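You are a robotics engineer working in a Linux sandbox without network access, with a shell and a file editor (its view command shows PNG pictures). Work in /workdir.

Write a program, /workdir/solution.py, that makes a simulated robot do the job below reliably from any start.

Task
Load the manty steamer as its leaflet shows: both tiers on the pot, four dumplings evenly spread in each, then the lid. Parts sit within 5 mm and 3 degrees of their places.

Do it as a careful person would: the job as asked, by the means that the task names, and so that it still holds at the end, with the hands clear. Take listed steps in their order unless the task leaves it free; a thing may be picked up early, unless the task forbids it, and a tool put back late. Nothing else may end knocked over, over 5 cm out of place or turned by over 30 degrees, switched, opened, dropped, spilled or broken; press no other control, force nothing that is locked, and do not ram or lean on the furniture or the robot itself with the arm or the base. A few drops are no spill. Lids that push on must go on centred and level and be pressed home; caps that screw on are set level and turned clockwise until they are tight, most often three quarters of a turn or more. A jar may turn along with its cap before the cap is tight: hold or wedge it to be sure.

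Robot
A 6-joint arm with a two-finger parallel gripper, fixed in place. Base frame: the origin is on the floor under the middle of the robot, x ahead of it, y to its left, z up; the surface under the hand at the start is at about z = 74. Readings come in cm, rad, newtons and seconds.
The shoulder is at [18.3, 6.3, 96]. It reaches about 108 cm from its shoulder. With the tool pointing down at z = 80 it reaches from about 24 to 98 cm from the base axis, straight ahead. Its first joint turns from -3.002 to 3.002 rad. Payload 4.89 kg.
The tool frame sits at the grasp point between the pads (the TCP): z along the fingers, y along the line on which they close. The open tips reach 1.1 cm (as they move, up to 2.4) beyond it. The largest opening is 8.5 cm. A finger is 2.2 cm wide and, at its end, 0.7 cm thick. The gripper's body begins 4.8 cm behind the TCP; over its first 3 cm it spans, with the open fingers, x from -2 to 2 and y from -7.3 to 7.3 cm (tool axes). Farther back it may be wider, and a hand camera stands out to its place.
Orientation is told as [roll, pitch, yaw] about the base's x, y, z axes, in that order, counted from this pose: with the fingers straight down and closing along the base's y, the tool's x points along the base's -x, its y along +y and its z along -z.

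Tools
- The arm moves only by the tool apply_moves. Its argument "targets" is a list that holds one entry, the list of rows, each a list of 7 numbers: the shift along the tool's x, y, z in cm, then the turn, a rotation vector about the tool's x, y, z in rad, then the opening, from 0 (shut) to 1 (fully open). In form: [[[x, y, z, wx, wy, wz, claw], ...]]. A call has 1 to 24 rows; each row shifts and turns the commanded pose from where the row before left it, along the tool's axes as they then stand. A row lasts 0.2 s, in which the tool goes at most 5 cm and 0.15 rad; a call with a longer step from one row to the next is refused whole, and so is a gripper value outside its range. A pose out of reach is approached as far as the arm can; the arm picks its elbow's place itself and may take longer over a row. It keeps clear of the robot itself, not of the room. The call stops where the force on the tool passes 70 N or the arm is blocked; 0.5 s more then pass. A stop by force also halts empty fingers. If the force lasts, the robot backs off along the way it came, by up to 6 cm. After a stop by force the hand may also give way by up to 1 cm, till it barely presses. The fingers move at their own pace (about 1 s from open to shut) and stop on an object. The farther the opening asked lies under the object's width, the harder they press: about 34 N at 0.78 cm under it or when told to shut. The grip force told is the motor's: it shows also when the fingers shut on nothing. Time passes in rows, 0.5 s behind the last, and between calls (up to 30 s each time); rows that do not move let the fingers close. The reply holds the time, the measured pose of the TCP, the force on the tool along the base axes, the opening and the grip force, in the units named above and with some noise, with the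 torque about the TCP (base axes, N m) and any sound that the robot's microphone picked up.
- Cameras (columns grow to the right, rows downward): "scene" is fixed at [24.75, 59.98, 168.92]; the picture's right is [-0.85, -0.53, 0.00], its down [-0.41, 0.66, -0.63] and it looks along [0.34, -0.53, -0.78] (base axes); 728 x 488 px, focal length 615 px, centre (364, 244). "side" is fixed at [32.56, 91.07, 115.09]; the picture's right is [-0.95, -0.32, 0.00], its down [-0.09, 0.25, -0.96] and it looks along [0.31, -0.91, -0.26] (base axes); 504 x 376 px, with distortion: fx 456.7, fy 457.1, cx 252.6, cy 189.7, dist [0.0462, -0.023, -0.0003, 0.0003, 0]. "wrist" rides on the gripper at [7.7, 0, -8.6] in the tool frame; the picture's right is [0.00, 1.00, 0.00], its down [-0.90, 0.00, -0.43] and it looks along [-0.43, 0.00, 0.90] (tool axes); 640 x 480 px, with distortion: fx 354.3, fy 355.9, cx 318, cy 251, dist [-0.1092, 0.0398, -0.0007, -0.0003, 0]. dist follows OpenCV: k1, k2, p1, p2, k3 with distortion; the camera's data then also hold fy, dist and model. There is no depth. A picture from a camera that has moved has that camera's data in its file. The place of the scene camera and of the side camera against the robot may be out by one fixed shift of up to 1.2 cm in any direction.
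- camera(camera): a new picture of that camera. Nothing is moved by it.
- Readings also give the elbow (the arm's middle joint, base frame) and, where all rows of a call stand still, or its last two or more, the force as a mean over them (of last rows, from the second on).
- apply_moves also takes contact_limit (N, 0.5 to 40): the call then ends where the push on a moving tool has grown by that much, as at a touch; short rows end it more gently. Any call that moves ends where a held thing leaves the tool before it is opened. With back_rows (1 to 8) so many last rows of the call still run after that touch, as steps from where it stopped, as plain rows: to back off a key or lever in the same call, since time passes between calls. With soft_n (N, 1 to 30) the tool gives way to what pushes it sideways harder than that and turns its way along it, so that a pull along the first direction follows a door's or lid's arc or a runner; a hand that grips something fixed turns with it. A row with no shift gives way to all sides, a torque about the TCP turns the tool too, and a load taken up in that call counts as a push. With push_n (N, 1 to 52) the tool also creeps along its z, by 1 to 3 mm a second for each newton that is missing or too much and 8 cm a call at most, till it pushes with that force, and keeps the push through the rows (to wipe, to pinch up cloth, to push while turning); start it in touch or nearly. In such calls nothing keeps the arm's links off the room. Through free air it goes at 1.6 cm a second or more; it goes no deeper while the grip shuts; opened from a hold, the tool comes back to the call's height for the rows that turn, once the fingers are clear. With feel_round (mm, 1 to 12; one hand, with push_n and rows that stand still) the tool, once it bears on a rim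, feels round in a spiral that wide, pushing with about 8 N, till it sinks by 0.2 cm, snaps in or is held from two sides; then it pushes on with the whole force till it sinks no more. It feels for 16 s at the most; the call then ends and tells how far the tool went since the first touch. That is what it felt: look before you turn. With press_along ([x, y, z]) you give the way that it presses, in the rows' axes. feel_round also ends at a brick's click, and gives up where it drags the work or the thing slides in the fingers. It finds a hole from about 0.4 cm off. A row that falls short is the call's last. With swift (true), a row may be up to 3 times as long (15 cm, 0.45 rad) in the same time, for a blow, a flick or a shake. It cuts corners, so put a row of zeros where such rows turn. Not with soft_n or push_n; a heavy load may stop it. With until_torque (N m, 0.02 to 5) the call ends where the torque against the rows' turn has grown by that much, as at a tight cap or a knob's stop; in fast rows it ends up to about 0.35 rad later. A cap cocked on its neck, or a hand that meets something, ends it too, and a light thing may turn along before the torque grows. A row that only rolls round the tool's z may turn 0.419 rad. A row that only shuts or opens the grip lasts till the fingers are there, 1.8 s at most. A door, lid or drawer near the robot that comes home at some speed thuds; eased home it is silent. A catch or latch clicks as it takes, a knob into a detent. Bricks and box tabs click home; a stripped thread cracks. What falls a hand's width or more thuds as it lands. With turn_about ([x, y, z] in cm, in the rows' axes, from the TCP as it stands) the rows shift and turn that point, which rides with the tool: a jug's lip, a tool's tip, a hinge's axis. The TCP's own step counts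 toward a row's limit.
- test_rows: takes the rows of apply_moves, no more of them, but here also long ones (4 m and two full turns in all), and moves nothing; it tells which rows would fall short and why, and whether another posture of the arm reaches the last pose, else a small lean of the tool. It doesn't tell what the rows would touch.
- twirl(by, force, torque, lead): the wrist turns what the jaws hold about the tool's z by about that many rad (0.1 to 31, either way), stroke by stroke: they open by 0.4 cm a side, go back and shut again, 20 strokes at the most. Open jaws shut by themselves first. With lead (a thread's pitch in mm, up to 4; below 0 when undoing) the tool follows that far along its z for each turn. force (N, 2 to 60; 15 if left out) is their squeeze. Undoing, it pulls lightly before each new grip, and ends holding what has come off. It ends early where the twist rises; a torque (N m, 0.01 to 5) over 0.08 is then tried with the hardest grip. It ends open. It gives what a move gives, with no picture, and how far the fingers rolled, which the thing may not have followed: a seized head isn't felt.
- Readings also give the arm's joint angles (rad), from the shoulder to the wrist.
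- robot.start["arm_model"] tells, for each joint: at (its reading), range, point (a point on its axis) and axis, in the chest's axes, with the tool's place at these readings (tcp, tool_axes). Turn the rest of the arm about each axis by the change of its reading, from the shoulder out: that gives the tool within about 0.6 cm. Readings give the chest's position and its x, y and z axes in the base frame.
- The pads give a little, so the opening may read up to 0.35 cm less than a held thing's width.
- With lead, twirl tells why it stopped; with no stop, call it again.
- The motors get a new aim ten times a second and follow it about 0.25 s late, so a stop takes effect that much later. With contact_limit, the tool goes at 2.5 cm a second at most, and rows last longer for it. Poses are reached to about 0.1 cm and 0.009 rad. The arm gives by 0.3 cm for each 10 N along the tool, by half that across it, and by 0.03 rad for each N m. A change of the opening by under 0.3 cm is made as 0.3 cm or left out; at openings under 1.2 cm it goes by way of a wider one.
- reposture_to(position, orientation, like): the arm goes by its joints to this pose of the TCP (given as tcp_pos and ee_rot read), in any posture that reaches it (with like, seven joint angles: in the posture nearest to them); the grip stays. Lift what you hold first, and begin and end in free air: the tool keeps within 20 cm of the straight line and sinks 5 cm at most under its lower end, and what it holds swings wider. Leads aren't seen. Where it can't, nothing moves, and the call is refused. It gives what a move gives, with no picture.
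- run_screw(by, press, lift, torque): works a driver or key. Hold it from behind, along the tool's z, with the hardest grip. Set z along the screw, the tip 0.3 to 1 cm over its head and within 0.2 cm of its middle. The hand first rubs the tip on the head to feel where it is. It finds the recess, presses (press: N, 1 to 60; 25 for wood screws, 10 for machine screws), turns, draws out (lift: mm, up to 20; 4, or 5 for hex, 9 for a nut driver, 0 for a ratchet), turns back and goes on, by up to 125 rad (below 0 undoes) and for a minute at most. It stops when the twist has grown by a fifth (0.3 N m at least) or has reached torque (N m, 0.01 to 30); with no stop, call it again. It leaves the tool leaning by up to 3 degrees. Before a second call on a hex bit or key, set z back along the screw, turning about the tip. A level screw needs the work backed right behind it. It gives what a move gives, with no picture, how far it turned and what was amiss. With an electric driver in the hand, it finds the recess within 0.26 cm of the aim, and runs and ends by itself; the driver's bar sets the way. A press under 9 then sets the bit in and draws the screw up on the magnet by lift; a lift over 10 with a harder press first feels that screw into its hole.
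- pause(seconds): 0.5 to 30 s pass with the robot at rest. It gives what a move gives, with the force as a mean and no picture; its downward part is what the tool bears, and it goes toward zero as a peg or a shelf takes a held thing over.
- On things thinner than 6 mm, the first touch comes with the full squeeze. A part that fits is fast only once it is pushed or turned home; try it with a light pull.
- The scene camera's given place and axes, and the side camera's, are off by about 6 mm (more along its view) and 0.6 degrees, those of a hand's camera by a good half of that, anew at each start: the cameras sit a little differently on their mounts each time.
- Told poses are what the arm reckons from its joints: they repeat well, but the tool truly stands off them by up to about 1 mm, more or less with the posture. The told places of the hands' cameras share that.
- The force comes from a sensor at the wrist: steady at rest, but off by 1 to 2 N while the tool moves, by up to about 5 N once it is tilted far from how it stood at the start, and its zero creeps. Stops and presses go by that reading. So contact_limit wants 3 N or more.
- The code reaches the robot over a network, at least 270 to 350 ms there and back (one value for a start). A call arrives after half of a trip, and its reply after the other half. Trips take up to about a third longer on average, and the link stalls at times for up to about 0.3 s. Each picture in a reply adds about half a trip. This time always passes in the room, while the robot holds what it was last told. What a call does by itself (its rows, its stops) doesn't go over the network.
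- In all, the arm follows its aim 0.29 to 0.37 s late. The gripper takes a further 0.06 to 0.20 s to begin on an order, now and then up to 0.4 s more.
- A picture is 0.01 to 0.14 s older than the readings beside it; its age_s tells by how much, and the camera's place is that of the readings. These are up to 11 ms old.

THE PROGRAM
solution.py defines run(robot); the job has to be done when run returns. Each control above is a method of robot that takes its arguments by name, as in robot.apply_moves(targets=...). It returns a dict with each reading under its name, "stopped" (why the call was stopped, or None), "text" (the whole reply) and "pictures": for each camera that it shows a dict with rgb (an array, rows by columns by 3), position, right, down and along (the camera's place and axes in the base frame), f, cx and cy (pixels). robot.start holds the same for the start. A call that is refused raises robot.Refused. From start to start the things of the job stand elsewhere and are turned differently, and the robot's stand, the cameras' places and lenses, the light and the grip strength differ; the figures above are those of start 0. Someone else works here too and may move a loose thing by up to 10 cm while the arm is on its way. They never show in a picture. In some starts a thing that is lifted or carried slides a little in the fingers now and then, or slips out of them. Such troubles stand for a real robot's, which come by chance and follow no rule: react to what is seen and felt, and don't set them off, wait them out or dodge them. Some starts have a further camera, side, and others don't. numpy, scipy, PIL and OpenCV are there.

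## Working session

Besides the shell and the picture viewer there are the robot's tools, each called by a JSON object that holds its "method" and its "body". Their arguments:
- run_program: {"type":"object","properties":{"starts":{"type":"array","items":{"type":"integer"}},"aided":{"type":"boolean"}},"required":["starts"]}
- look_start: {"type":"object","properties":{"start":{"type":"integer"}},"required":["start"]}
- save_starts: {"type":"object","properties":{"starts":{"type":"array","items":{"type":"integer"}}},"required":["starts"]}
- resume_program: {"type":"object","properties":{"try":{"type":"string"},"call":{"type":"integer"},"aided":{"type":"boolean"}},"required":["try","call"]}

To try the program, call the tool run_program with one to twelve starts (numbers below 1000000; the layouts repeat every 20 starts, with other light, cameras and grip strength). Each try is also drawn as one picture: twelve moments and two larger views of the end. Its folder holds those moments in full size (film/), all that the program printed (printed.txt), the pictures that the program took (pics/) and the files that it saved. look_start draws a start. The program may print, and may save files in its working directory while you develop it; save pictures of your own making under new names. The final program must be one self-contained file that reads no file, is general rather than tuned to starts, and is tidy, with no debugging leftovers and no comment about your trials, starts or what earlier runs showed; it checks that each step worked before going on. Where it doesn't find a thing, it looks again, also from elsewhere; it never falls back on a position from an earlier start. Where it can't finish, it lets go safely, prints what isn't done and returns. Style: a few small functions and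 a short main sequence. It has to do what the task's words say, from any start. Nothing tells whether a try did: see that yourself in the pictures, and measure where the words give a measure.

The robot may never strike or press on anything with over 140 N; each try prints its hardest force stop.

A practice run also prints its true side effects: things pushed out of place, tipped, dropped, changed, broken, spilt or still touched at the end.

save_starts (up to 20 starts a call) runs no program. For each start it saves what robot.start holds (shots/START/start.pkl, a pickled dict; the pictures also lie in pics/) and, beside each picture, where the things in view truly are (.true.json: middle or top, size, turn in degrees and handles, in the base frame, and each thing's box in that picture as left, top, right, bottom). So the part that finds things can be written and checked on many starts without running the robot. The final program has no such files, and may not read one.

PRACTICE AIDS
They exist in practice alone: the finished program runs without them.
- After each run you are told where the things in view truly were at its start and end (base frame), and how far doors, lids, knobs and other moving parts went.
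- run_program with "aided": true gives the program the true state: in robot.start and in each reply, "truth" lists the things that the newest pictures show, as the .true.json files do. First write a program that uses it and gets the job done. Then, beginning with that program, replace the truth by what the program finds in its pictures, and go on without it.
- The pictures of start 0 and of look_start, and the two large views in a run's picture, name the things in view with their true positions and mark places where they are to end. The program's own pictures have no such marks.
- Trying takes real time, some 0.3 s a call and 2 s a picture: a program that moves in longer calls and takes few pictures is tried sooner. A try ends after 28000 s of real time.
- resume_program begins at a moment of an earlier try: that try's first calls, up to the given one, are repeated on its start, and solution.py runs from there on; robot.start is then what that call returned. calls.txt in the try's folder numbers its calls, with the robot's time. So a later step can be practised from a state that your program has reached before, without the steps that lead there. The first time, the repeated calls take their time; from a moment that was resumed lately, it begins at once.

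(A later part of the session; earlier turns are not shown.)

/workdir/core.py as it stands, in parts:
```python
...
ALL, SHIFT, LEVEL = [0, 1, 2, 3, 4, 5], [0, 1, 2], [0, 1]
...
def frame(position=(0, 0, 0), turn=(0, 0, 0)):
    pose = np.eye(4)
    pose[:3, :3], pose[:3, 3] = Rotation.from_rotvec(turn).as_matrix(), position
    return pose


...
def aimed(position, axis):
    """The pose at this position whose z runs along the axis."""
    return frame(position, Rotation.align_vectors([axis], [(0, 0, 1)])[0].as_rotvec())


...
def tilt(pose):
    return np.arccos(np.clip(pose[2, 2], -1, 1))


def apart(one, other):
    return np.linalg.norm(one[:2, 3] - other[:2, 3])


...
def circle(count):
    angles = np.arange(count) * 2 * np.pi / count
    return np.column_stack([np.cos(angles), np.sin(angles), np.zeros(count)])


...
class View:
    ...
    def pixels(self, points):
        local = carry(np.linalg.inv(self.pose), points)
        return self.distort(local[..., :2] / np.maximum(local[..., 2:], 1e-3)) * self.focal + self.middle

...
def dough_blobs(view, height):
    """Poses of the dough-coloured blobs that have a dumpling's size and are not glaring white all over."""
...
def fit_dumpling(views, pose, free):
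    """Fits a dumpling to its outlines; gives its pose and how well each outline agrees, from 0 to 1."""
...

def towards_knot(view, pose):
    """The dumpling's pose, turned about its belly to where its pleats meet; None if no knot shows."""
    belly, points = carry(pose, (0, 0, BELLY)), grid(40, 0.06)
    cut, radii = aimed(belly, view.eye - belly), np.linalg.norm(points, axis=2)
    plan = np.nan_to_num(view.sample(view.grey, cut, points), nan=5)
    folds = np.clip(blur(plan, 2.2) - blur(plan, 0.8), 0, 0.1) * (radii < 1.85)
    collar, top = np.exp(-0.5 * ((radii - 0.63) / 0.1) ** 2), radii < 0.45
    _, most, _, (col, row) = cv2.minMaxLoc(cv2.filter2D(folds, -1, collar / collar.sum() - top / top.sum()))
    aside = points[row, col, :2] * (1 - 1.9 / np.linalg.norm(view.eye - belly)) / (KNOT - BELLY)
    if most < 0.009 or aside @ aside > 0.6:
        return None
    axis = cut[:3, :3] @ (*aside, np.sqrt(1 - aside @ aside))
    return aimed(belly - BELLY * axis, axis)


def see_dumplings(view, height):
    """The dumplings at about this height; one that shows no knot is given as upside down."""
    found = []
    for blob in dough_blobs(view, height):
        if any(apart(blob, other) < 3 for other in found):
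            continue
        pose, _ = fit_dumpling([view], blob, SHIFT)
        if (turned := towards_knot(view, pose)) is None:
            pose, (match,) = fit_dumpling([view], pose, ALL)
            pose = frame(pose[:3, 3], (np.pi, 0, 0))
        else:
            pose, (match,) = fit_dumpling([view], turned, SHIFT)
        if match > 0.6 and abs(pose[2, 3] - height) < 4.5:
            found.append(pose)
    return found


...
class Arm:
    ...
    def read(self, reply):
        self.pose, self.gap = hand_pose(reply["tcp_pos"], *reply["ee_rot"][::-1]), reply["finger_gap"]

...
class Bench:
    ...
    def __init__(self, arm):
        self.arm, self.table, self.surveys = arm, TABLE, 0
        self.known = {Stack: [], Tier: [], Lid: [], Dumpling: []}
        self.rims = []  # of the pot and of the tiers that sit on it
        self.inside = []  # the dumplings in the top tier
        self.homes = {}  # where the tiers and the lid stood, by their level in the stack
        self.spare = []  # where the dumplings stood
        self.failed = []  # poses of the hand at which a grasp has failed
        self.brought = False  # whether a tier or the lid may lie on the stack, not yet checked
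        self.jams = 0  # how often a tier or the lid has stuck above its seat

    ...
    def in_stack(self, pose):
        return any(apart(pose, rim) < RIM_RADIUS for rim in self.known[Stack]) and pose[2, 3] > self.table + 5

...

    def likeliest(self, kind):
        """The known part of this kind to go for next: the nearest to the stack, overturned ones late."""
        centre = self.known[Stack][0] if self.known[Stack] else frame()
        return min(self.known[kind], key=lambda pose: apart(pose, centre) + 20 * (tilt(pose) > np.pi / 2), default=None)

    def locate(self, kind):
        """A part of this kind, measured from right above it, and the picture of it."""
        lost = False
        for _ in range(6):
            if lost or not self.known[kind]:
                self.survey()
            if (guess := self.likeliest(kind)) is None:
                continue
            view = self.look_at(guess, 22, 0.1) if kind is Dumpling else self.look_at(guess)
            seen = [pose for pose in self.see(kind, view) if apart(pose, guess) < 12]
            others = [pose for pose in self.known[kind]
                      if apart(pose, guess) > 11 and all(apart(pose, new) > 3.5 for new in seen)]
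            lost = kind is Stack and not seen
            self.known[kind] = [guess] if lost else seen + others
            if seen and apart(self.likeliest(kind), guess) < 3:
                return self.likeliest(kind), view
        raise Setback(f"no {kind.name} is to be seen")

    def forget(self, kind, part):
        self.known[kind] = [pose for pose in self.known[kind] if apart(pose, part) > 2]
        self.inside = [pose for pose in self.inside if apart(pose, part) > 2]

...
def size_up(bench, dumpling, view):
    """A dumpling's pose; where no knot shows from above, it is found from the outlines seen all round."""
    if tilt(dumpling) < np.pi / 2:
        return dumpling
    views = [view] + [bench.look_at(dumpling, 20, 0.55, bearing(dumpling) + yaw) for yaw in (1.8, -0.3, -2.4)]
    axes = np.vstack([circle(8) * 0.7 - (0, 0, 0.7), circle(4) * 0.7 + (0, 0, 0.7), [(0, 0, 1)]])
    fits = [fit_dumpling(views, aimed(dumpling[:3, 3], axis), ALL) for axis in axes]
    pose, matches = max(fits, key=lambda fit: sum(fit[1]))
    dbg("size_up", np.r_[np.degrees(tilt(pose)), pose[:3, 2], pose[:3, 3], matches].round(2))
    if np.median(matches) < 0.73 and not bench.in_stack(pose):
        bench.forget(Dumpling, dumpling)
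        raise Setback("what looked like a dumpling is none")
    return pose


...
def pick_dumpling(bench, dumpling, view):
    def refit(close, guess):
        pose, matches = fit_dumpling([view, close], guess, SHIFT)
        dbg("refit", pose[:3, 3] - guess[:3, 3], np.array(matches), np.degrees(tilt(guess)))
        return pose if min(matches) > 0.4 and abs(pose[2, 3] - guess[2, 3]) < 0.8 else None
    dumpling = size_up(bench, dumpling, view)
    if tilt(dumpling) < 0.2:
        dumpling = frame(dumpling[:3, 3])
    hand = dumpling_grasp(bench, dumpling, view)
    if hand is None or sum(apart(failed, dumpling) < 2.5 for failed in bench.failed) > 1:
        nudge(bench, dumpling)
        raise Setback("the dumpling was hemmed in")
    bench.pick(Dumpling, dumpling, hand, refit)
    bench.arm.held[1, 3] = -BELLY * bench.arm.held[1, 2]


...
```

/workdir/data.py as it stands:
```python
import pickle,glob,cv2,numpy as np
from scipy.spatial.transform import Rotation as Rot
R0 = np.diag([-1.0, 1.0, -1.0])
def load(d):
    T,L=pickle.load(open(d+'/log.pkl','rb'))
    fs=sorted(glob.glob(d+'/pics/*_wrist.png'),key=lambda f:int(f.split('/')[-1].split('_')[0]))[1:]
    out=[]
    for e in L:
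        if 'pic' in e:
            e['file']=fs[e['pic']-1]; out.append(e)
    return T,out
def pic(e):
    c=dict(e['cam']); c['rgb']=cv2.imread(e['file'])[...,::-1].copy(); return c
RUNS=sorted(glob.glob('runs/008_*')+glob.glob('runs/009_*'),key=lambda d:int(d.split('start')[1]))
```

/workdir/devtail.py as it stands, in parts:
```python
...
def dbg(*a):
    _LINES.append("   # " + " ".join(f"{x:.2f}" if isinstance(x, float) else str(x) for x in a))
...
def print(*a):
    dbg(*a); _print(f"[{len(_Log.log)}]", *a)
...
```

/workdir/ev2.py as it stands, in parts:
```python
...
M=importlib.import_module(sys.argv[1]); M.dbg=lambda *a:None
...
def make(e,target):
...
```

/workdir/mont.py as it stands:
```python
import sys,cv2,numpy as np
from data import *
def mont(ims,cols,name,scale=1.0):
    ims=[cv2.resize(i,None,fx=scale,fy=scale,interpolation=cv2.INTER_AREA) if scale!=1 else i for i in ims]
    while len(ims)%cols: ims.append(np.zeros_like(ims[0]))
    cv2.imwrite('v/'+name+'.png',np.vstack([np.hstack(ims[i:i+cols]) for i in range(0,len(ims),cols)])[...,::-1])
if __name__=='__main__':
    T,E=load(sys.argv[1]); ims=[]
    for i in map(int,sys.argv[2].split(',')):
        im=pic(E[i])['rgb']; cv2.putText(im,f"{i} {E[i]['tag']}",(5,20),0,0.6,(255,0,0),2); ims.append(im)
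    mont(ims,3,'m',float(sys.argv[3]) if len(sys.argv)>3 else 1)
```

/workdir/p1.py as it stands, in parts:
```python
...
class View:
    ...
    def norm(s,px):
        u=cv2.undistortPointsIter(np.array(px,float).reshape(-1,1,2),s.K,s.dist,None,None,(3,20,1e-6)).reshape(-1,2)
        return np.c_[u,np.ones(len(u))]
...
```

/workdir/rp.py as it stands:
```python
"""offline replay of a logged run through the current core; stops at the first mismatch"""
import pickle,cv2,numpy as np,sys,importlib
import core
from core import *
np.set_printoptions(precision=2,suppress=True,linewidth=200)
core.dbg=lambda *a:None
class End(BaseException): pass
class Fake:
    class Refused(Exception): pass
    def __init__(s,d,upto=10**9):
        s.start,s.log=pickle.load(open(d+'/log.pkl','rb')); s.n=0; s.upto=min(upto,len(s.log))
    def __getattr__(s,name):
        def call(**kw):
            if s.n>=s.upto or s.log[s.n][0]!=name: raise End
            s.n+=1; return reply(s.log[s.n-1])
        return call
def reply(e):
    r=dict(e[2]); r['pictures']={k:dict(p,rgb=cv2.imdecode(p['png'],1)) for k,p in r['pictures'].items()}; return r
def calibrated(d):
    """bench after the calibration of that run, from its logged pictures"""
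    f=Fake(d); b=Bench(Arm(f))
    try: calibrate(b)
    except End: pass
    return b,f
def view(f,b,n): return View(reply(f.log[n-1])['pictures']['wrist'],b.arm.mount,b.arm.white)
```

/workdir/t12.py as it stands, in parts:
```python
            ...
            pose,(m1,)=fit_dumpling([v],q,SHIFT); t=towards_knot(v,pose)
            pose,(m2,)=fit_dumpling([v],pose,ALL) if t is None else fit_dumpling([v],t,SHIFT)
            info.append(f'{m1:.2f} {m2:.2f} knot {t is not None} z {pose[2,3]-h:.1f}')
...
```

View /workdir/v/m.png

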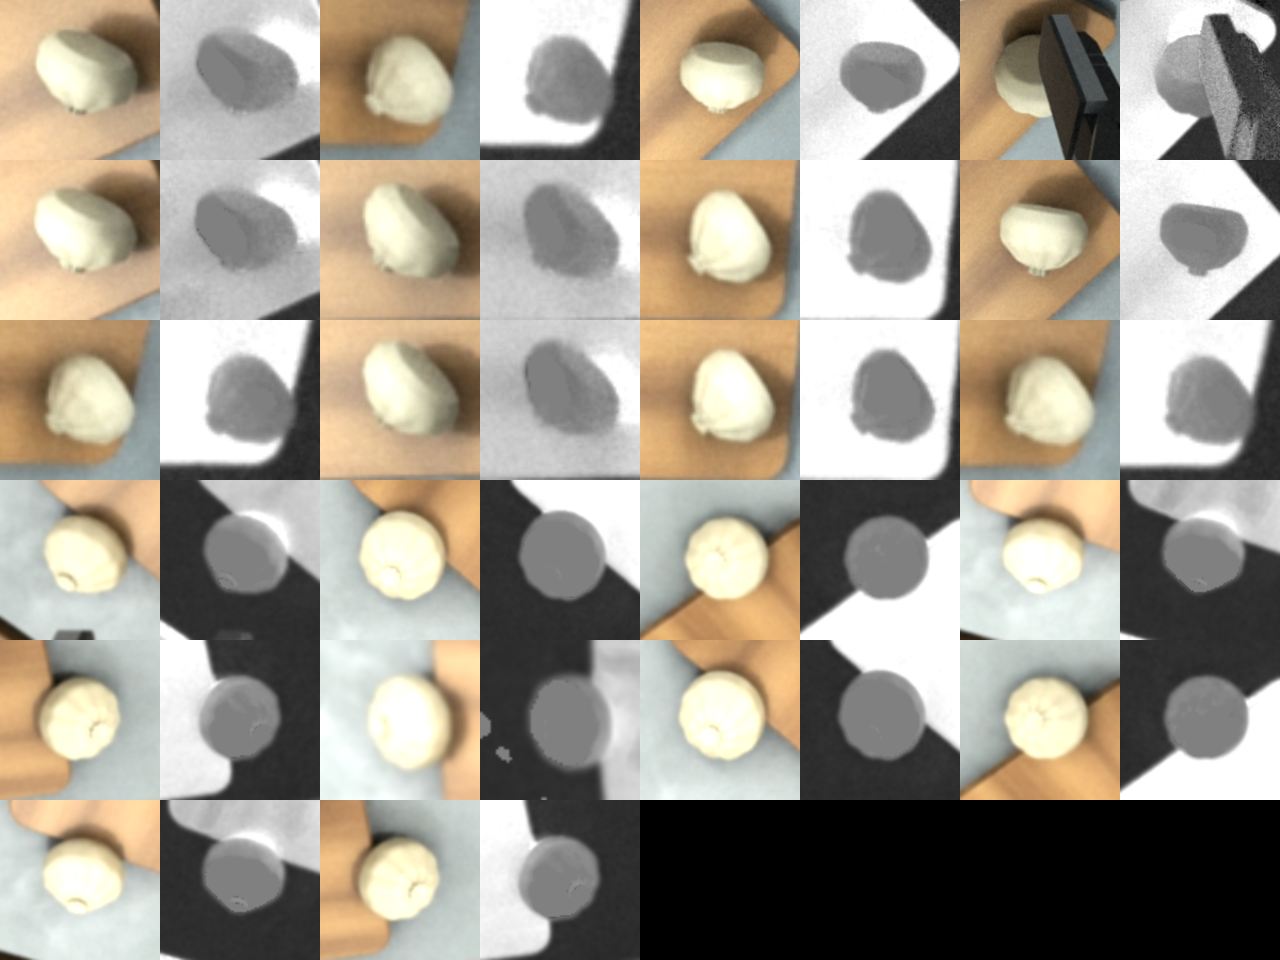

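```bash
cd /workdir && cp core.py core_v5.py && python3 - <<'E'
s=open('core.py').read()
def rep(a,b,n=1):
    global s
    assert s.count(a)==n,(a,s.count(a))
    s=s.replace(a,b)
rep('''def towards_knot(view, pose):''','''def fit_any_way(views, pose):
    """Fits a dumpling about this place that may lie any way up."""
    axes = np.vstack([circle(4) - (0, 0, 0.7), circle(4) @ frame(turn=(0, 0, np.pi / 4))[:3, :3] + (0, 0, 0.7)])
    return max((fit_dumpling(views, aimed(pose[:3, 3], axis), ALL) for axis in axes), key=lambda fit: sum(fit[1]))


def towards_knot(view, pose):''')
old=s[s.index("        pose, _ = fit_dumpling([view], blob, SHIFT)"):s.index("        if match > 0.6 and abs")]
rep(old,'''        pose, _ = fit_dumpling([view], blob, SHIFT)
        if (turned := towards_knot(view, pose)) is not None:
            pose, (match,) = fit_dumpling([view], turned, SHIFT)
        if turned is None or match <= 0.6:
            pose, (match,) = fit_any_way([view], blob)
            pose = frame(pose[:3, 3], (np.pi, 0, 0))
''')
old=s[s.index("    axes = np.vstack([circle(8) * 0.7"):s.index('    dbg("size_up"')]
rep(old,'''    pose, matches = fit_any_way(views, dumpling)
''')
rep('''    if np.median(matches) < 0.73 and not bench.in_stack(pose):
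        bench.forget(Dumpling, dumpling)
''','''    stray = all(apart(pose, place) > 25 for place in bench.known[Stack] + bench.spare[:1])
    if np.median(matches) < (0.75 if stray else 0.55) and not bench.in_stack(pose):
''')
rep('''        self.failed = []  # poses''','''        self.tried = []  # where the hand has gone for a dumpling
        self.failed = []  # poses''')
rep('''    def likeliest(self, kind):
        """The known part of this kind to go for next: the nearest to the stack, overturned ones late."""
        centre = self.known[Stack][0] if self.known[Stack] else frame()
        return min(self.known[kind], key=lambda pose: apart(pose, centre) + 20 * (tilt(pose) > np.pi / 2), default=None)
''','''    def tries(self, pose):
        return sum(np.linalg.norm((pose - other)[:3, 3]) < 3 for other in self.tried)

    def likeliest(self, kind):
        """The known part of this kind to go for next: the nearest to the stack, overturned or oft tried ones late."""
        def cost(pose):
            return apart(pose, (self.known[Stack] + [frame()])[0]) + 20 * (tilt(pose) > np.pi / 2) + 10 * self.tries(pose)
        return min(self.known[kind], key=cost, default=None)
''')
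rep("            if lost or not self.known[kind]:\n","            if lost or all(map(self.tries, self.known[kind])):\n")
rep('''    dumpling = size_up(bench, dumpling, view)
''','''    bench.tried.append(dumpling)
    dumpling = size_up(bench, dumpling, view)
''')
open('core.py','w').write(s)
E
sed -i 's/pose,(m2,)=fit_dumpling(\[v\],pose,ALL) if t is None else fit_dumpling(\[v\],t,SHIFT)/pose,(m2,)=fit_any_way([v],q)/' t12.py
python3 t12.py runs/025_start66 "(39.8,-37.6,77.5)" 300 470 m;  OMP_NUM_THREADS=1 python3 t10.py 2>&1 | cut -c1-150 | head -24; time OMP_NUM_THREADS=1 OPENBLAS_NUM_THREADS=1 python3 ev2.py core 0,160 v
```

```text
< truncated: earlier output is in /tmp/bash_jobs.1000/502519418a6d/stdout >
ate>survey>look ['0.44 0.80 knot False z 0.8']
2 323 fill>locate>look_at>look ['0.50 0.87 knot True z 0.5']
3 326 fill>pick_dumpling>pick>look []
4 336 locate>look_at>look ['0.47 0.77 knot False z 0.1']
5 340 fill>locate>survey>look ['0.48 0.80 knot False z 0.3']
6 342 fill>locate>survey>look ['0.44 0.86 knot True z 0.8']
7 344 fill>locate>look_at>look ['0.43 0.81 knot True z 0.8']
8 346 fill>locate>survey>look ['0.46 0.78 knot False z 0.4']
9 369 fill>locate>survey>look ['0.53 0.85 knot True z 0.1']
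10 371 fill>locate>survey>look ['0.46 0.87 knot True z 0.5']
11 380 fill>locate>survey>look ['0.46 0.77 knot False z 0.5']
015_start29 194 old [ 34.24   0.04  -0.56   0.83  47.14 -59.54  76.24   0.91   0.82   0.79   0.78]
      g 1.0 first 180 [ 34.43   0.04  -0.56   0.82  47.14 -59.54  76.23   0.88   0.8    0.79   0.79]
      g 1.3 first 180 [ 34.39   0.04  -0.56   0.83  47.14 -59.54  76.23   0.88   0.81   0.79   0.78]
015_start34 211 old [ 10.43  -0.07   0.17   0.98  46.82 -88.48  76.28   0.52   0.54   0.56   0.48]
      g 1.0 first 180 [169.35  -0.03   0.18  -0.98  46.99 -88.62  74.91   0.76   0.62   0.75   0.62]
      not seen
016_start37 199 old [138.59   0.46   0.47  -0.75  52.61 -37.12  75.54   0.85   0.88   0.82   0.04]
      g 1.0 first 180 [142.97   0.44   0.41  -0.8   52.61 -37.16  75.48   0.89   0.87   0.76   0.03]
      g 1.4 first 180 [143.43   0.45   0.39  -0.8   52.61 -37.17  75.48   0.91   0.84   0.77   0.03]
016_start37 366 old [148.75  -0.31  -0.42  -0.85  49.22 -55.92  76.61   0.87   0.77   0.82   0.82]
      g 1.0 first 180 [148.91  -0.31  -0.41  -0.86  49.22 -55.92  76.6    0.87   0.76   0.82   0.82]
      g 1.4 first 180 [148.65  -0.31  -0.42  -0.85  49.22 -55.92  76.62   0.87   0.76   0.82   0.83]
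016_start39 298 old [136.15   0.46   0.52  -0.72  58.22 -36.96  75.67   0.88   0.84   0.82   0.21]
      g 1.0 first 180 [136.45   0.45   0.52  -0.72  58.22 -36.95  75.67   0.88   0.83   0.79   0.25]
      g 1.3 first 180 [135.42   0.48   0.51  -0.71  58.23 -36.95  75.66   0.9    0.81   0.82   0.17]
016_start39 322 old [144.51  -0.45  -0.37  -0.81  49.7  -58.54  76.75   0.84   0.8    0.65   0.86]
      g 1.0 first 180 [144.13  -0.46  -0.37  -0.81  49.69 -58.54  76.76   0.85   0.8    0.67   0.86]
      g 1.2 first 180 [143.97  -0.46  -0.37  -0.81  49.7  -58.54  76.76   0.84   0.79   0.68   0.86]
017_start40 244 old [155.47   0.36  -0.2   -0.91  59.98 -73.03  75.38   0.33   0.47   0.52   0.47]
      g 1.0 first 180 [  6.81   0.06  -0.1    0.99  59.98 -73.04  76.32   0.83   0.38   0.7    0.38]
      not seen
017_start40 293 old [  6.1   -0.05   0.09   0.99  51.54 -88.42  76.42   0.54   0.6    0.65   0.51]
      not seen
      not seen
0 real55 survey n 12 recall 0.917 side95 0.38 max 0.39 z95 1.49 tilt>14 0 noknot 0 newFP 2 [('023_start55', 23, [50.4, -86.5, 80.1, 180]), ('023_start55', 147, [56.3, -95.2, 80.6, 180])]
0 real55 close n 25 recall 1.000 side95 0.48 max 0.56 z95 1.04 tilt>14 0 noknot 0 newFP 1 [('023_start55', 254, [43.5, -62.0, 77.1, 1])]
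0 real55 tier n 22 recall 1.000 side95 0.03 max 0.03 z95 0.37 tilt>14 0 noknot 0 newFP 1 [('023_start55', 250, [56.1, -27.6, 88.8, 2])]
0 others survey n 501 recall 0.998 side95 0.49 max 0.87 z95 1.22 tilt>14 4 noknot 4 newFP 10 [('015_start34', 23, [47.3, -90.5, 72.8, 180]), ('016_start39', 245, [53.6, -43.1, 79.0, 180]), ('017_start40', 329, [51.7, -89.5, 73.9, 180]), ('017_start43', 241, [61.8, -88.2, 75.9, 180])]
0 others close n 233 recall 1.000 side95 0.22 max 1.12 z95 0.45 tilt>14 1 noknot 1 newFP 8 [('016_start39', 273, [58.5, -36.8, 76.1, 180]), ('017_start40', 244, [51.7, -88.6, 75.8, 180]), ('017_start42', 205, [58.0, -96.4, 78.3, 180]), ('022_start51', 104, [72.2, -70.8, 73.1, 180])]
0 others tier n 167 recall 1.000 side95 0.02 max 0.02 z95 0.12 tilt>14 0 noknot 0 newFP 5 [('017_start40', 156, [55.3, -10.4, 83.7, 1]), ('017_start40', 75, [56.7, -31.8, 83.0, 180]), ('017_start41', 154, [58.9, -21.3, 83.6, 3]), ('022_start48', 306, [58.8, -12.3, 87.1, 180])]
Still running in the background as job /tmp/bash_jobs.1000/502519418a6d (pid 8909).
```

```bash
cd /workdir && tail -3 /tmp/bash_jobs.1000/502519418a6d/stdout | cut -c1-330; cat /tmp/bash_jobs.1000/502519418a6d/stderr; cat > t13.py <<'E'
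import sys,time; sys.argv=['x','core']
exec(open('ev2.py').read().split("if __name__")[0])
from mont import mont
ims=[]
for e in D:
    if e['kind']!='tier' or (e['run'],e['call']) not in (('017_start40',75),('022_start48',306),('017_start40',156),('017_start41',154)) and not (e['run'][:3]=='023' and e['call']>200): continue
    t=time.time(); v,found=make(e,0); t=time.time()-t
    new=[q for q in found if all(M.apart(q,p)>1 for p in e['ref'])]
    print(e['run'],e['call'],'%.1fs'%t,len(list(M.dough_blobs(v,e['height']))),'h %.1f'%e['height'],[(q[:3,3].round(1).tolist(),round(np.degrees(M.tilt(q)))) for q in new])
    if new:
        im=v.rgb.astype(np.uint8).copy()
        for q in found: cv2.circle(im,tuple(map(int,v.pixels(q[:3,3]))),6,(255,0,0) if any(q is n for n in new) else (0,160,0),2)
        ims.append(im)
mont(ims,3,'m',0.7)
E
OMP_NUM_THREADS=1 python3 t13.py
```

```text
160 others survey n 248 recall 0.996 side95 0.64 max 1.06 z95 2.16 tilt>14 89 noknot 89 newFP 15 [('016_start36', 23, [56.1, -91.3, 78.3, 180]), ('016_start37', 149, [57.3, -103.7, 75.3, 180]), ('016_start38', 23, [57.7, -84.5, 73.6, 180]), ('016_start38', 201, [57.1, -72.6, 80.1, 180])]
160 others close n 121 recall 1.000 side95 0.28 max 1.10 z95 0.52 tilt>14 3 noknot 3 newFP 7 [('017_start41', 253, [56.2, -78.5, 74.8, 180]), ('017_start41', 253, [43.1, -87.8, 79.8, 180]), ('017_start42', 88, [69.2, -75.8, 76.3, 180]), ('023_start56', 151, [66.5, -100.4, 75.1, 180])]
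160 others tier n 83 recall 1.000 side95 0.02 max 0.04 z95 0.13 tilt>14 0 noknot 0 newFP 2 [('017_start43', 133, [72.8, -12.6, 83.6, 2]), ('022_start48', 306, [59.2, -12.3, 87.2, 180])]

real	8m28.830s
user	16m11.876s
sys	0m4.051s
017_start40 156 0.3s 6 h 88.1 [([55.3, -10.4, 83.7], 1)]
017_start40 75 0.3s 4 h 83.5 [([56.7, -31.8, 83.0], 180)]
017_start41 154 0.3s 5 h 88.0 [([58.9, -21.3, 83.6], 3)]
022_start48 306 0.6s 6 h 87.9 [([58.8, -12.3, 87.1], 180)]
023_start54 222 0.3s 5 h 88.1 []
023_start54 207 0.3s 4 h 88.1 []
023_start55 212 3.1s 17 h 88.1 []
023_start55 234 2.3s 14 h 88.1 []
023_start55 250 2.8s 16 h 88.1 [([56.1, -27.6, 88.8], 2)]
023_start55 309 1.1s 7 h 88.1 []
023_start55 374 0.5s 4 h 88.1 []
023_start55 399 0.8s 7 h 88.1 []
023_start57 208 0.3s 4 h 88.0 []
023_start57 227 0.5s 6 h 88.0 []
023_start58 205 0.6s 6 h 88.0 []
023_start62 204 0.5s 5 h 88.0 []
023_start63 212 0.3s 5 h 88.0 []
023_start65 223 0.3s 5 h 88.1 []
```

View /workdir/v/m.png

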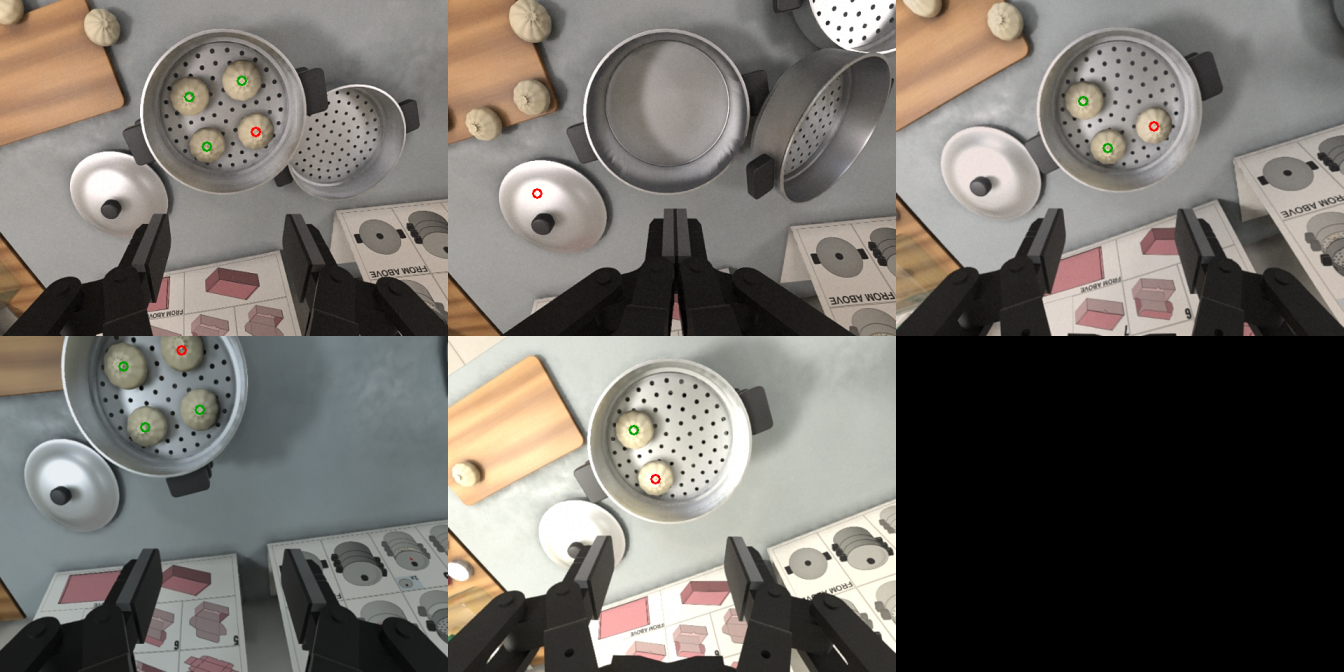

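```bash
cd /workdir && wc -l core.py && sed -n 1,330p core.py
```

```text
966 core.py
"""Loads the manty steamer: a tier, four dumplings, a tier, four dumplings, the lid.

All is measured with the wrist camera, whose mount is first calibrated on a tier's holes.
Lengths are in cm, angles in rad, and poses are 4 x 4 matrices in the base frame. A tier's pose
is that of its floor, the stack's that of its top rim (both with x along the handles), the lid's
that of its edge, and a dumpling's that of its middle, with z towards the knot.
"""
import cv2
import numpy as np
from scipy.ndimage import correlate1d, maximum_filter1d
from scipy.optimize import least_squares, linear_sum_assignment
from scipy.spatial import cKDTree
from scipy.spatial.transform import Rotation

TABLE, BOARD, POT_HEIGHT, TIER_HEIGHT = 74.0, 1.2, 8.35, 5.2
RIM_RADIUS, LID_RADIUS = 9.0, 9.17
HOLES = np.array([(radius * np.cos(angle), radius * np.sin(angle), 0)
                  for radius, count in ((1.2, 4), (2.8, 10), (4.4, 16), (6.0, 22), (7.4, 26))
                  for angle in np.arange(count) * 2 * np.pi / count])
HOLE_TREE = cKDTree(HOLES)
PLACES = np.array([(3.3, 3.3, 0), (3.3, -3.3, 0), (-3.3, 3.3, 0), (-3.3, -3.3, 0)])
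DOUGH = np.array([1.056, 1.0, 0.852])  # a dumpling's colour against that of steel
GLARE = 250  # a colour channel above this is overexposed
# How far a dumpling reaches from its middle, by the cosine (-1 to 1) of the angle to its axis.
BULGE = (1.7, 2.44, 2.49, 2.5, 2.44, 2.32, 2.2, 2.05, 1.84, 1.74, 1.7)
BELLY, KNOT = -0.55, 1.65
SURVEYS = ([(48, 12), (48, -18), (48, -48)], [(35, -65), (62, -45), (68, -15), (62, 20), (35, 30)])
DOWN = np.diag([-1.0, 1.0, -1.0])
ALL, SHIFT, LEVEL = [0, 1, 2, 3, 4, 5], [0, 1, 2], [0, 1]


class Setback(Exception):
    """An attempt has failed in a way that another may mend."""


# ---------------------------------------------------------------- poses

def frame(position=(0, 0, 0), turn=(0, 0, 0)):
    pose = np.eye(4)
    pose[:3, :3], pose[:3, 3] = Rotation.from_rotvec(turn).as_matrix(), position
    return pose


def hand_pose(position, yaw, pitch=0, roll=0):
    pose = frame(position)
    pose[:3, :3] = Rotation.from_euler("xyz", [roll, pitch, yaw]).as_matrix() @ DOWN
    return pose


def hand_angles(pose):
    """Yaw, pitch and roll, the yaw counted within the wrist's range at that place."""
    roll, pitch, yaw = Rotation.from_matrix(pose[:3, :3] @ DOWN).as_euler("xyz")
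    middle = bearing(pose) - 0.3
    return np.array([middle + wrap(yaw - middle), pitch, roll])


def aimed(position, axis):
    """The pose at this position whose z runs along the axis."""
    return frame(position, Rotation.align_vectors([axis], [(0, 0, 1)])[0].as_rotvec())


def raised(pose, by):
    return frame((0, 0, by)) @ pose


def levelled(pose, height):
    return frame((*pose[:2, 3], height), (0, 0, heading(pose)))


def carry(pose, points):
    return np.asarray(points) @ pose[:3, :3].T + pose[:3, 3]


def wrap(angle, period=2 * np.pi):
    return (angle + period / 2) % period - period / 2


def heading(pose):
    return np.arctan2(pose[1, 0], pose[0, 0])


def bearing(pose):
    return np.arctan2(pose[1, 3], pose[0, 3])


def tilt(pose):
    return np.arccos(np.clip(pose[2, 2], -1, 1))


def apart(one, other):
    return np.linalg.norm(one[:2, 3] - other[:2, 3])


def offset(pose, seat):
    """How far a pose is shifted and turned against another; half turns do not count."""
    return np.r_[(pose - seat)[:2, 3], wrap(heading(pose) - heading(seat), np.pi)]


def shifted(pose, by):
    return frame((*by[:2], 0)) @ pose @ frame(turn=(0, 0, by[2]))


def circle(count):
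    angles = np.arange(count) * 2 * np.pi / count
    return np.column_stack([np.cos(angles), np.sin(angles), np.zeros(count)])


def grid(count, cell):
    ticks = np.arange(-count, count + 1) * cell
    return np.stack(np.broadcast_arrays(ticks, ticks[:, None], 0), -1)


def adjust(pose, misfit, free, scale=0.05):
    """Fits the free ones of a pose's three shifts and three turns, paying little heed to outliers."""
    def moved(values):
        step = np.zeros(6)
        step[free] = values
        return pose @ frame(step[:3], step[3:] / 10)
    fit = least_squares(lambda values: np.append(misfit(moved(values)), 0.01 * values),
                        np.zeros(len(free)), loss="cauchy", f_scale=scale, max_nfev=40)
    return moved(fit.x)


# ---------------------------------------------------------------- pictures

class View:
    """A picture of the wrist camera with its geometry; mount and white correct its told place and colour cast."""

    def __init__(self, picture, mount, white):
        self.rgb = np.asarray(picture["rgb"], np.float32)
        self.grey = np.log(self.rgb.mean(2) + 10)
        tint = (self.rgb + 4) / (white * DOUGH)  # grey on dough, as which overexposed channels are taken
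        self.tint = np.where(blur(self.rgb, 1) > GLARE, tint.max(2, keepdims=True), tint)
        self.hue = np.log((self.tint[..., 0] + 11) / (self.tint[..., 2] + 11))
        axes = np.column_stack([picture["right"], picture["down"], picture["along"]])
        self.told = frame(picture["position"], Rotation.from_matrix(axes).as_rotvec())
        self.pose = self.told @ mount
        self.eye = self.pose[:3, 3]
        self.focal = np.array([picture["f"], picture.get("fy", picture["f"])])
        self.middle = np.array([picture["cx"], picture["cy"]])
        self.lens = picture.get("dist", np.zeros(5))

    def distort(self, flat):
        k1, k2, p1, p2, k3 = self.lens
        x, y = flat[..., 0], flat[..., 1]
        r2 = np.minimum(x * x + y * y, 2.5)
        gain = 1 + r2 * (k1 + r2 * (k2 + r2 * k3))
        return np.stack([x * gain + 2 * p1 * x * y + p2 * (r2 + 2 * x * x),
                         y * gain + 2 * p2 * x * y + p1 * (r2 + 2 * y * y)], -1)

    def pixels(self, points):
        local = carry(np.linalg.inv(self.pose), points)
        return self.distort(local[..., :2] / np.maximum(local[..., 2:], 1e-3)) * self.focal + self.middle

    def rays(self, pixels):
        """The pixels' directions in the camera's own axes."""
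        seen = flat = (np.reshape(pixels, (-1, 2)) - self.middle) / self.focal
        for _ in range(12):
            flat = flat + seen - self.distort(flat)
        return np.column_stack([flat, np.ones(len(flat))])

    def ground(self, height, pixel=(320, 200)):
        """The level pose at this height that a pixel shows."""
        plane = frame((0, 0, height))
        return plane @ frame(on_plane(self.pose, self.rays(pixel), plane)[0])

    def sample(self, image, pose, points):
        """An image's values at a grid of points given in a pose's axes; NaN outside the picture."""
        places = self.pixels(carry(pose, points)).astype(np.float32)
        return cv2.remap(image, places, None, cv2.INTER_LINEAR, borderValue=(np.nan,) * 3)


def on_plane(camera, rays, plane):
    """Where a camera's rays meet the xy plane of a pose, in that pose's axes."""
    local = np.linalg.inv(plane) @ camera
    ways = rays @ local[:3, :3].T
    return local[:3, 3] - ways * local[2, 3] / np.minimum(ways[:, 2:], -1e-3)


def blur(image, sigma):
    return cv2.GaussianBlur(image, (0, 0), sigma)


def peaks(score, least, window):
    """Columns and rows of the local maxima, refined between pixels, the highest first."""
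    top = (score == cv2.dilate(score, np.ones((window, window)))) & (score > least)
    rows, cols = np.array(np.nonzero(top[1:-1, 1:-1])) + 1
    high = score[rows, cols]

    def vertex(before, after):
        return (after - before) / (2 * (high - before) + 2 * (high - after) + 1e-12)
    found = np.column_stack([cols + vertex(score[rows, cols - 1], score[rows, cols + 1]),
                             rows + vertex(score[rows - 1, cols], score[rows + 1, cols])])
    return found[np.argsort(-high)]


# ---------------------------------------------------------------- tiers, by their holes

def spots(view, plane):
    """Rays to the small round spots that may be holes in about this plane."""
    sigma = 0.18 * view.focal[0] / max(carry(np.linalg.inv(plane), view.eye)[2], 5)
    smooth = blur(view.grey, sigma)
    xx, yy, xy = (cv2.Sobel(smooth, cv2.CV_32F, *order) / 4 for order in ((2, 0), (0, 2), (1, 1)))
    return view.rays(peaks(sigma ** 4 * (xx * yy - xy * xy), 0.003, 2 * int(2 * sigma) + 1)[:400])


def vote_holes(points, reach, cell=0.2):
    """The few shifts and turns at which the pattern of holes meets most of the points."""
    count, found = int(2 * reach / cell), []
    points = points[np.abs(points).max(1) < reach + 8, :2]
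    for turn in np.arange(-np.pi / 2, np.pi / 2, 0.04):
        shifts = (points[:, None] - carry(frame(turn=(0, 0, turn)), HOLES)[:, :2]).reshape(-1, 2)
        cols, rows = ((shifts[np.abs(shifts).max(1) < reach - cell] + reach) / cell).astype(int).T
        votes = np.bincount(rows * count + cols, minlength=count ** 2).reshape(count, count)
        _, most, _, place = cv2.minMaxLoc(blur(votes.astype(np.float32), 0.8))
        found.append((most, (*((np.array(place) + 0.5) * cell - reach), 0), (0, 0, turn)))
    return [frame(shift, turn) for _, shift, turn in sorted(found)[-5:]]


def match_holes(camera, rays, pose, within):
    """The rays that hit holes of a tier in this pose, and those holes."""
    gaps, which = HOLE_TREE.query(on_plane(camera, rays, pose))
    return rays[gaps < within], HOLES[which[gaps < within]]


def snap_holes(camera, rays, pose):
    """Fits a tier's pose to the rays that pass close to its holes."""
    for within in (0.45, 0.45, 0.3, 0.2):
        hits, holes = match_holes(camera, rays, pose, within)
        pose = adjust(pose, lambda trial: (on_plane(camera, hits, trial) - holes).ravel(), ALL)
    return pose


def fit_tier(view, guess, reach=2.5, rays=None):
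    """The pose of a tier within reach of the guess, or None."""
    def hits(trial, within=0.12):
        return len(match_holes(view.pose, rays, trial, within)[0])
    rays = spots(view, guess) if rays is None else rays
    votes = vote_holes(on_plane(view.pose, rays, guess), reach)
    pose = max((snap_holes(view.pose, rays, guess @ vote) for vote in votes), key=hits)
    return pose if hits(pose) >= max(20, 0.58 * hits(pose, 0.6)) else None


def see_tiers(view, height):
    """The tiers that stand with their floors at about this height."""
    plane, found = view.ground(height), []
    rays = spots(view, plane)
    while len(found) < 2 and (pose := fit_tier(view, plane, 0.8 * (view.eye[2] - height), rays)) is not None:
        found.append(pose)
        rays = rays[np.linalg.norm(on_plane(view.pose, rays, pose), axis=1) > RIM_RADIUS]
    return found


# ---------------------------------------------------------------- pot and lid, by their circles

def ring_places(view, height, radius):
    """Level poses at which the picture may show a circle of this radius, the likeliest first."""
    plane, cell = view.ground(height), max((view.eye[2] - height) / 300, 0.08)
    down, across = np.gradient(blur(view.sample(view.grey, plane, grid(320, cell)), 1))
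    slope = np.nan_to_num(across + 1j * down)
    grain = slope ** 2 / (np.abs(slope) ** 2 + 0.02 ** 2)
    spokes = grid(int((radius + 0.5) / cell), cell) @ (1, 1j, 0)
    band = np.exp(-0.5 * ((np.abs(spokes) - radius) / 0.17) ** 2)
    ring = band * np.exp(2j * np.angle(spokes)) / band.sum()
    score = sum(cv2.filter2D(part(grain), -1, part(ring), borderType=cv2.BORDER_CONSTANT)
                for part in (np.real, np.imag))
    return [plane @ frame((*((place - 320) * cell), 0)) for place in peaks(score, 0.15, 15)[:4]]


def bead(cuts):
    return cuts[:, 12:-12] - (cuts[:, :-24] + cuts[:, 24:]) / 2


def edge(cuts):
    return np.abs(cuts[:, 16:-8] - cuts[:, 8:-16])


def fit_ring(view, pose, radius, feature, free):
    """Fits a circle to a bright bead or to an edge; gives its pose and the share of it that is seen."""
    def misfit(trial):
        return np.linalg.norm(on_plane(view.pose, rays, trial), axis=1) - radius
    spokes = circle(120)
    for width in (0.8, 0.4, 0.3):
        radii = radius + np.arange(-width - 0.24, width + 0.25, 0.02)
        cuts = view.sample(view.grey, pose, spokes[:, None] * radii[:, None])
        marks = np.nan_to_num(feature(cv2.GaussianBlur(cuts, (13, 1), 2.5)))
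        points = carry(pose, spokes * radii[12 + marks.argmax(1), None])
        rays = view.rays(view.pixels(points[marks.max(1) > 0.04]))
        pose = adjust(pose, misfit, free)
    return pose, np.sum(np.abs(misfit(pose)) < 0.08) / len(spokes)


def along_handles(view, rim):
    """The rim's pose, turned so that x runs through the two black handles."""
    points = circle(720)[:, None] * np.array([[10.6], [10.9], [11.2]]) - (0, 0, 1.05)
    band = view.sample(view.grey, rim, points).mean(1)
    dark = np.clip(np.nan_to_num(np.nanmedian(band) - band), 0, 0.6)
    handle = np.interp(np.abs(np.arange(-50, 51)), (20, 30), (1, -1))
    best = correlate1d(dark[:360] + dark[360:], handle, mode="wrap").argmax()
    return rim @ frame(turn=(0, 0, best * np.pi / 360))


def see_pots(view, height):
    fits = [fit_ring(view, guess, RIM_RADIUS, bead, LEVEL) for guess in ring_places(view, height, RIM_RADIUS)]
    return [along_handles(view, rim) for rim, share in fits if share > 0.55][:1]


def fit_lid(view, guess, free=ALL):
    """The pose of the lid close to the guess, or None."""
    pose, share = fit_ring(view, guess, LID_RADIUS, edge, free)
    knob = np.nan_to_num(view.sample(view.grey, pose, circle(24)[None] * 0.9 + (0, 0, 4.4)), nan=9)
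    dome = np.nan_to_num(view.sample(view.grey, pose, circle(24)[None] * 6.5 + (0, 0, 1.2)))
    return pose if share > 0.45 and np.median(dome) - np.median(knob) > 0.35 else None


def see_lids(view, height):
    fits = (fit_lid(view, guess, LEVEL) for guess in ring_places(view, height, LID_RADIUS))
    return [pose for pose in fits if pose is not None][:1]


# ---------------------------------------------------------------- dumplings, by colour and outline

def bulge(cosine):
    return np.interp(cosine, np.linspace(-1, 1, len(BULGE)), BULGE)


def dough_blobs(view, height):
    """Poses of the dough-coloured blobs that have a dumpling's size and are not glaring white all over."""
    tint = blur(view.tint, 1)
    mask = (np.ptp(np.log(tint), axis=2) < 0.12) & (tint.max(2) > 40)
```

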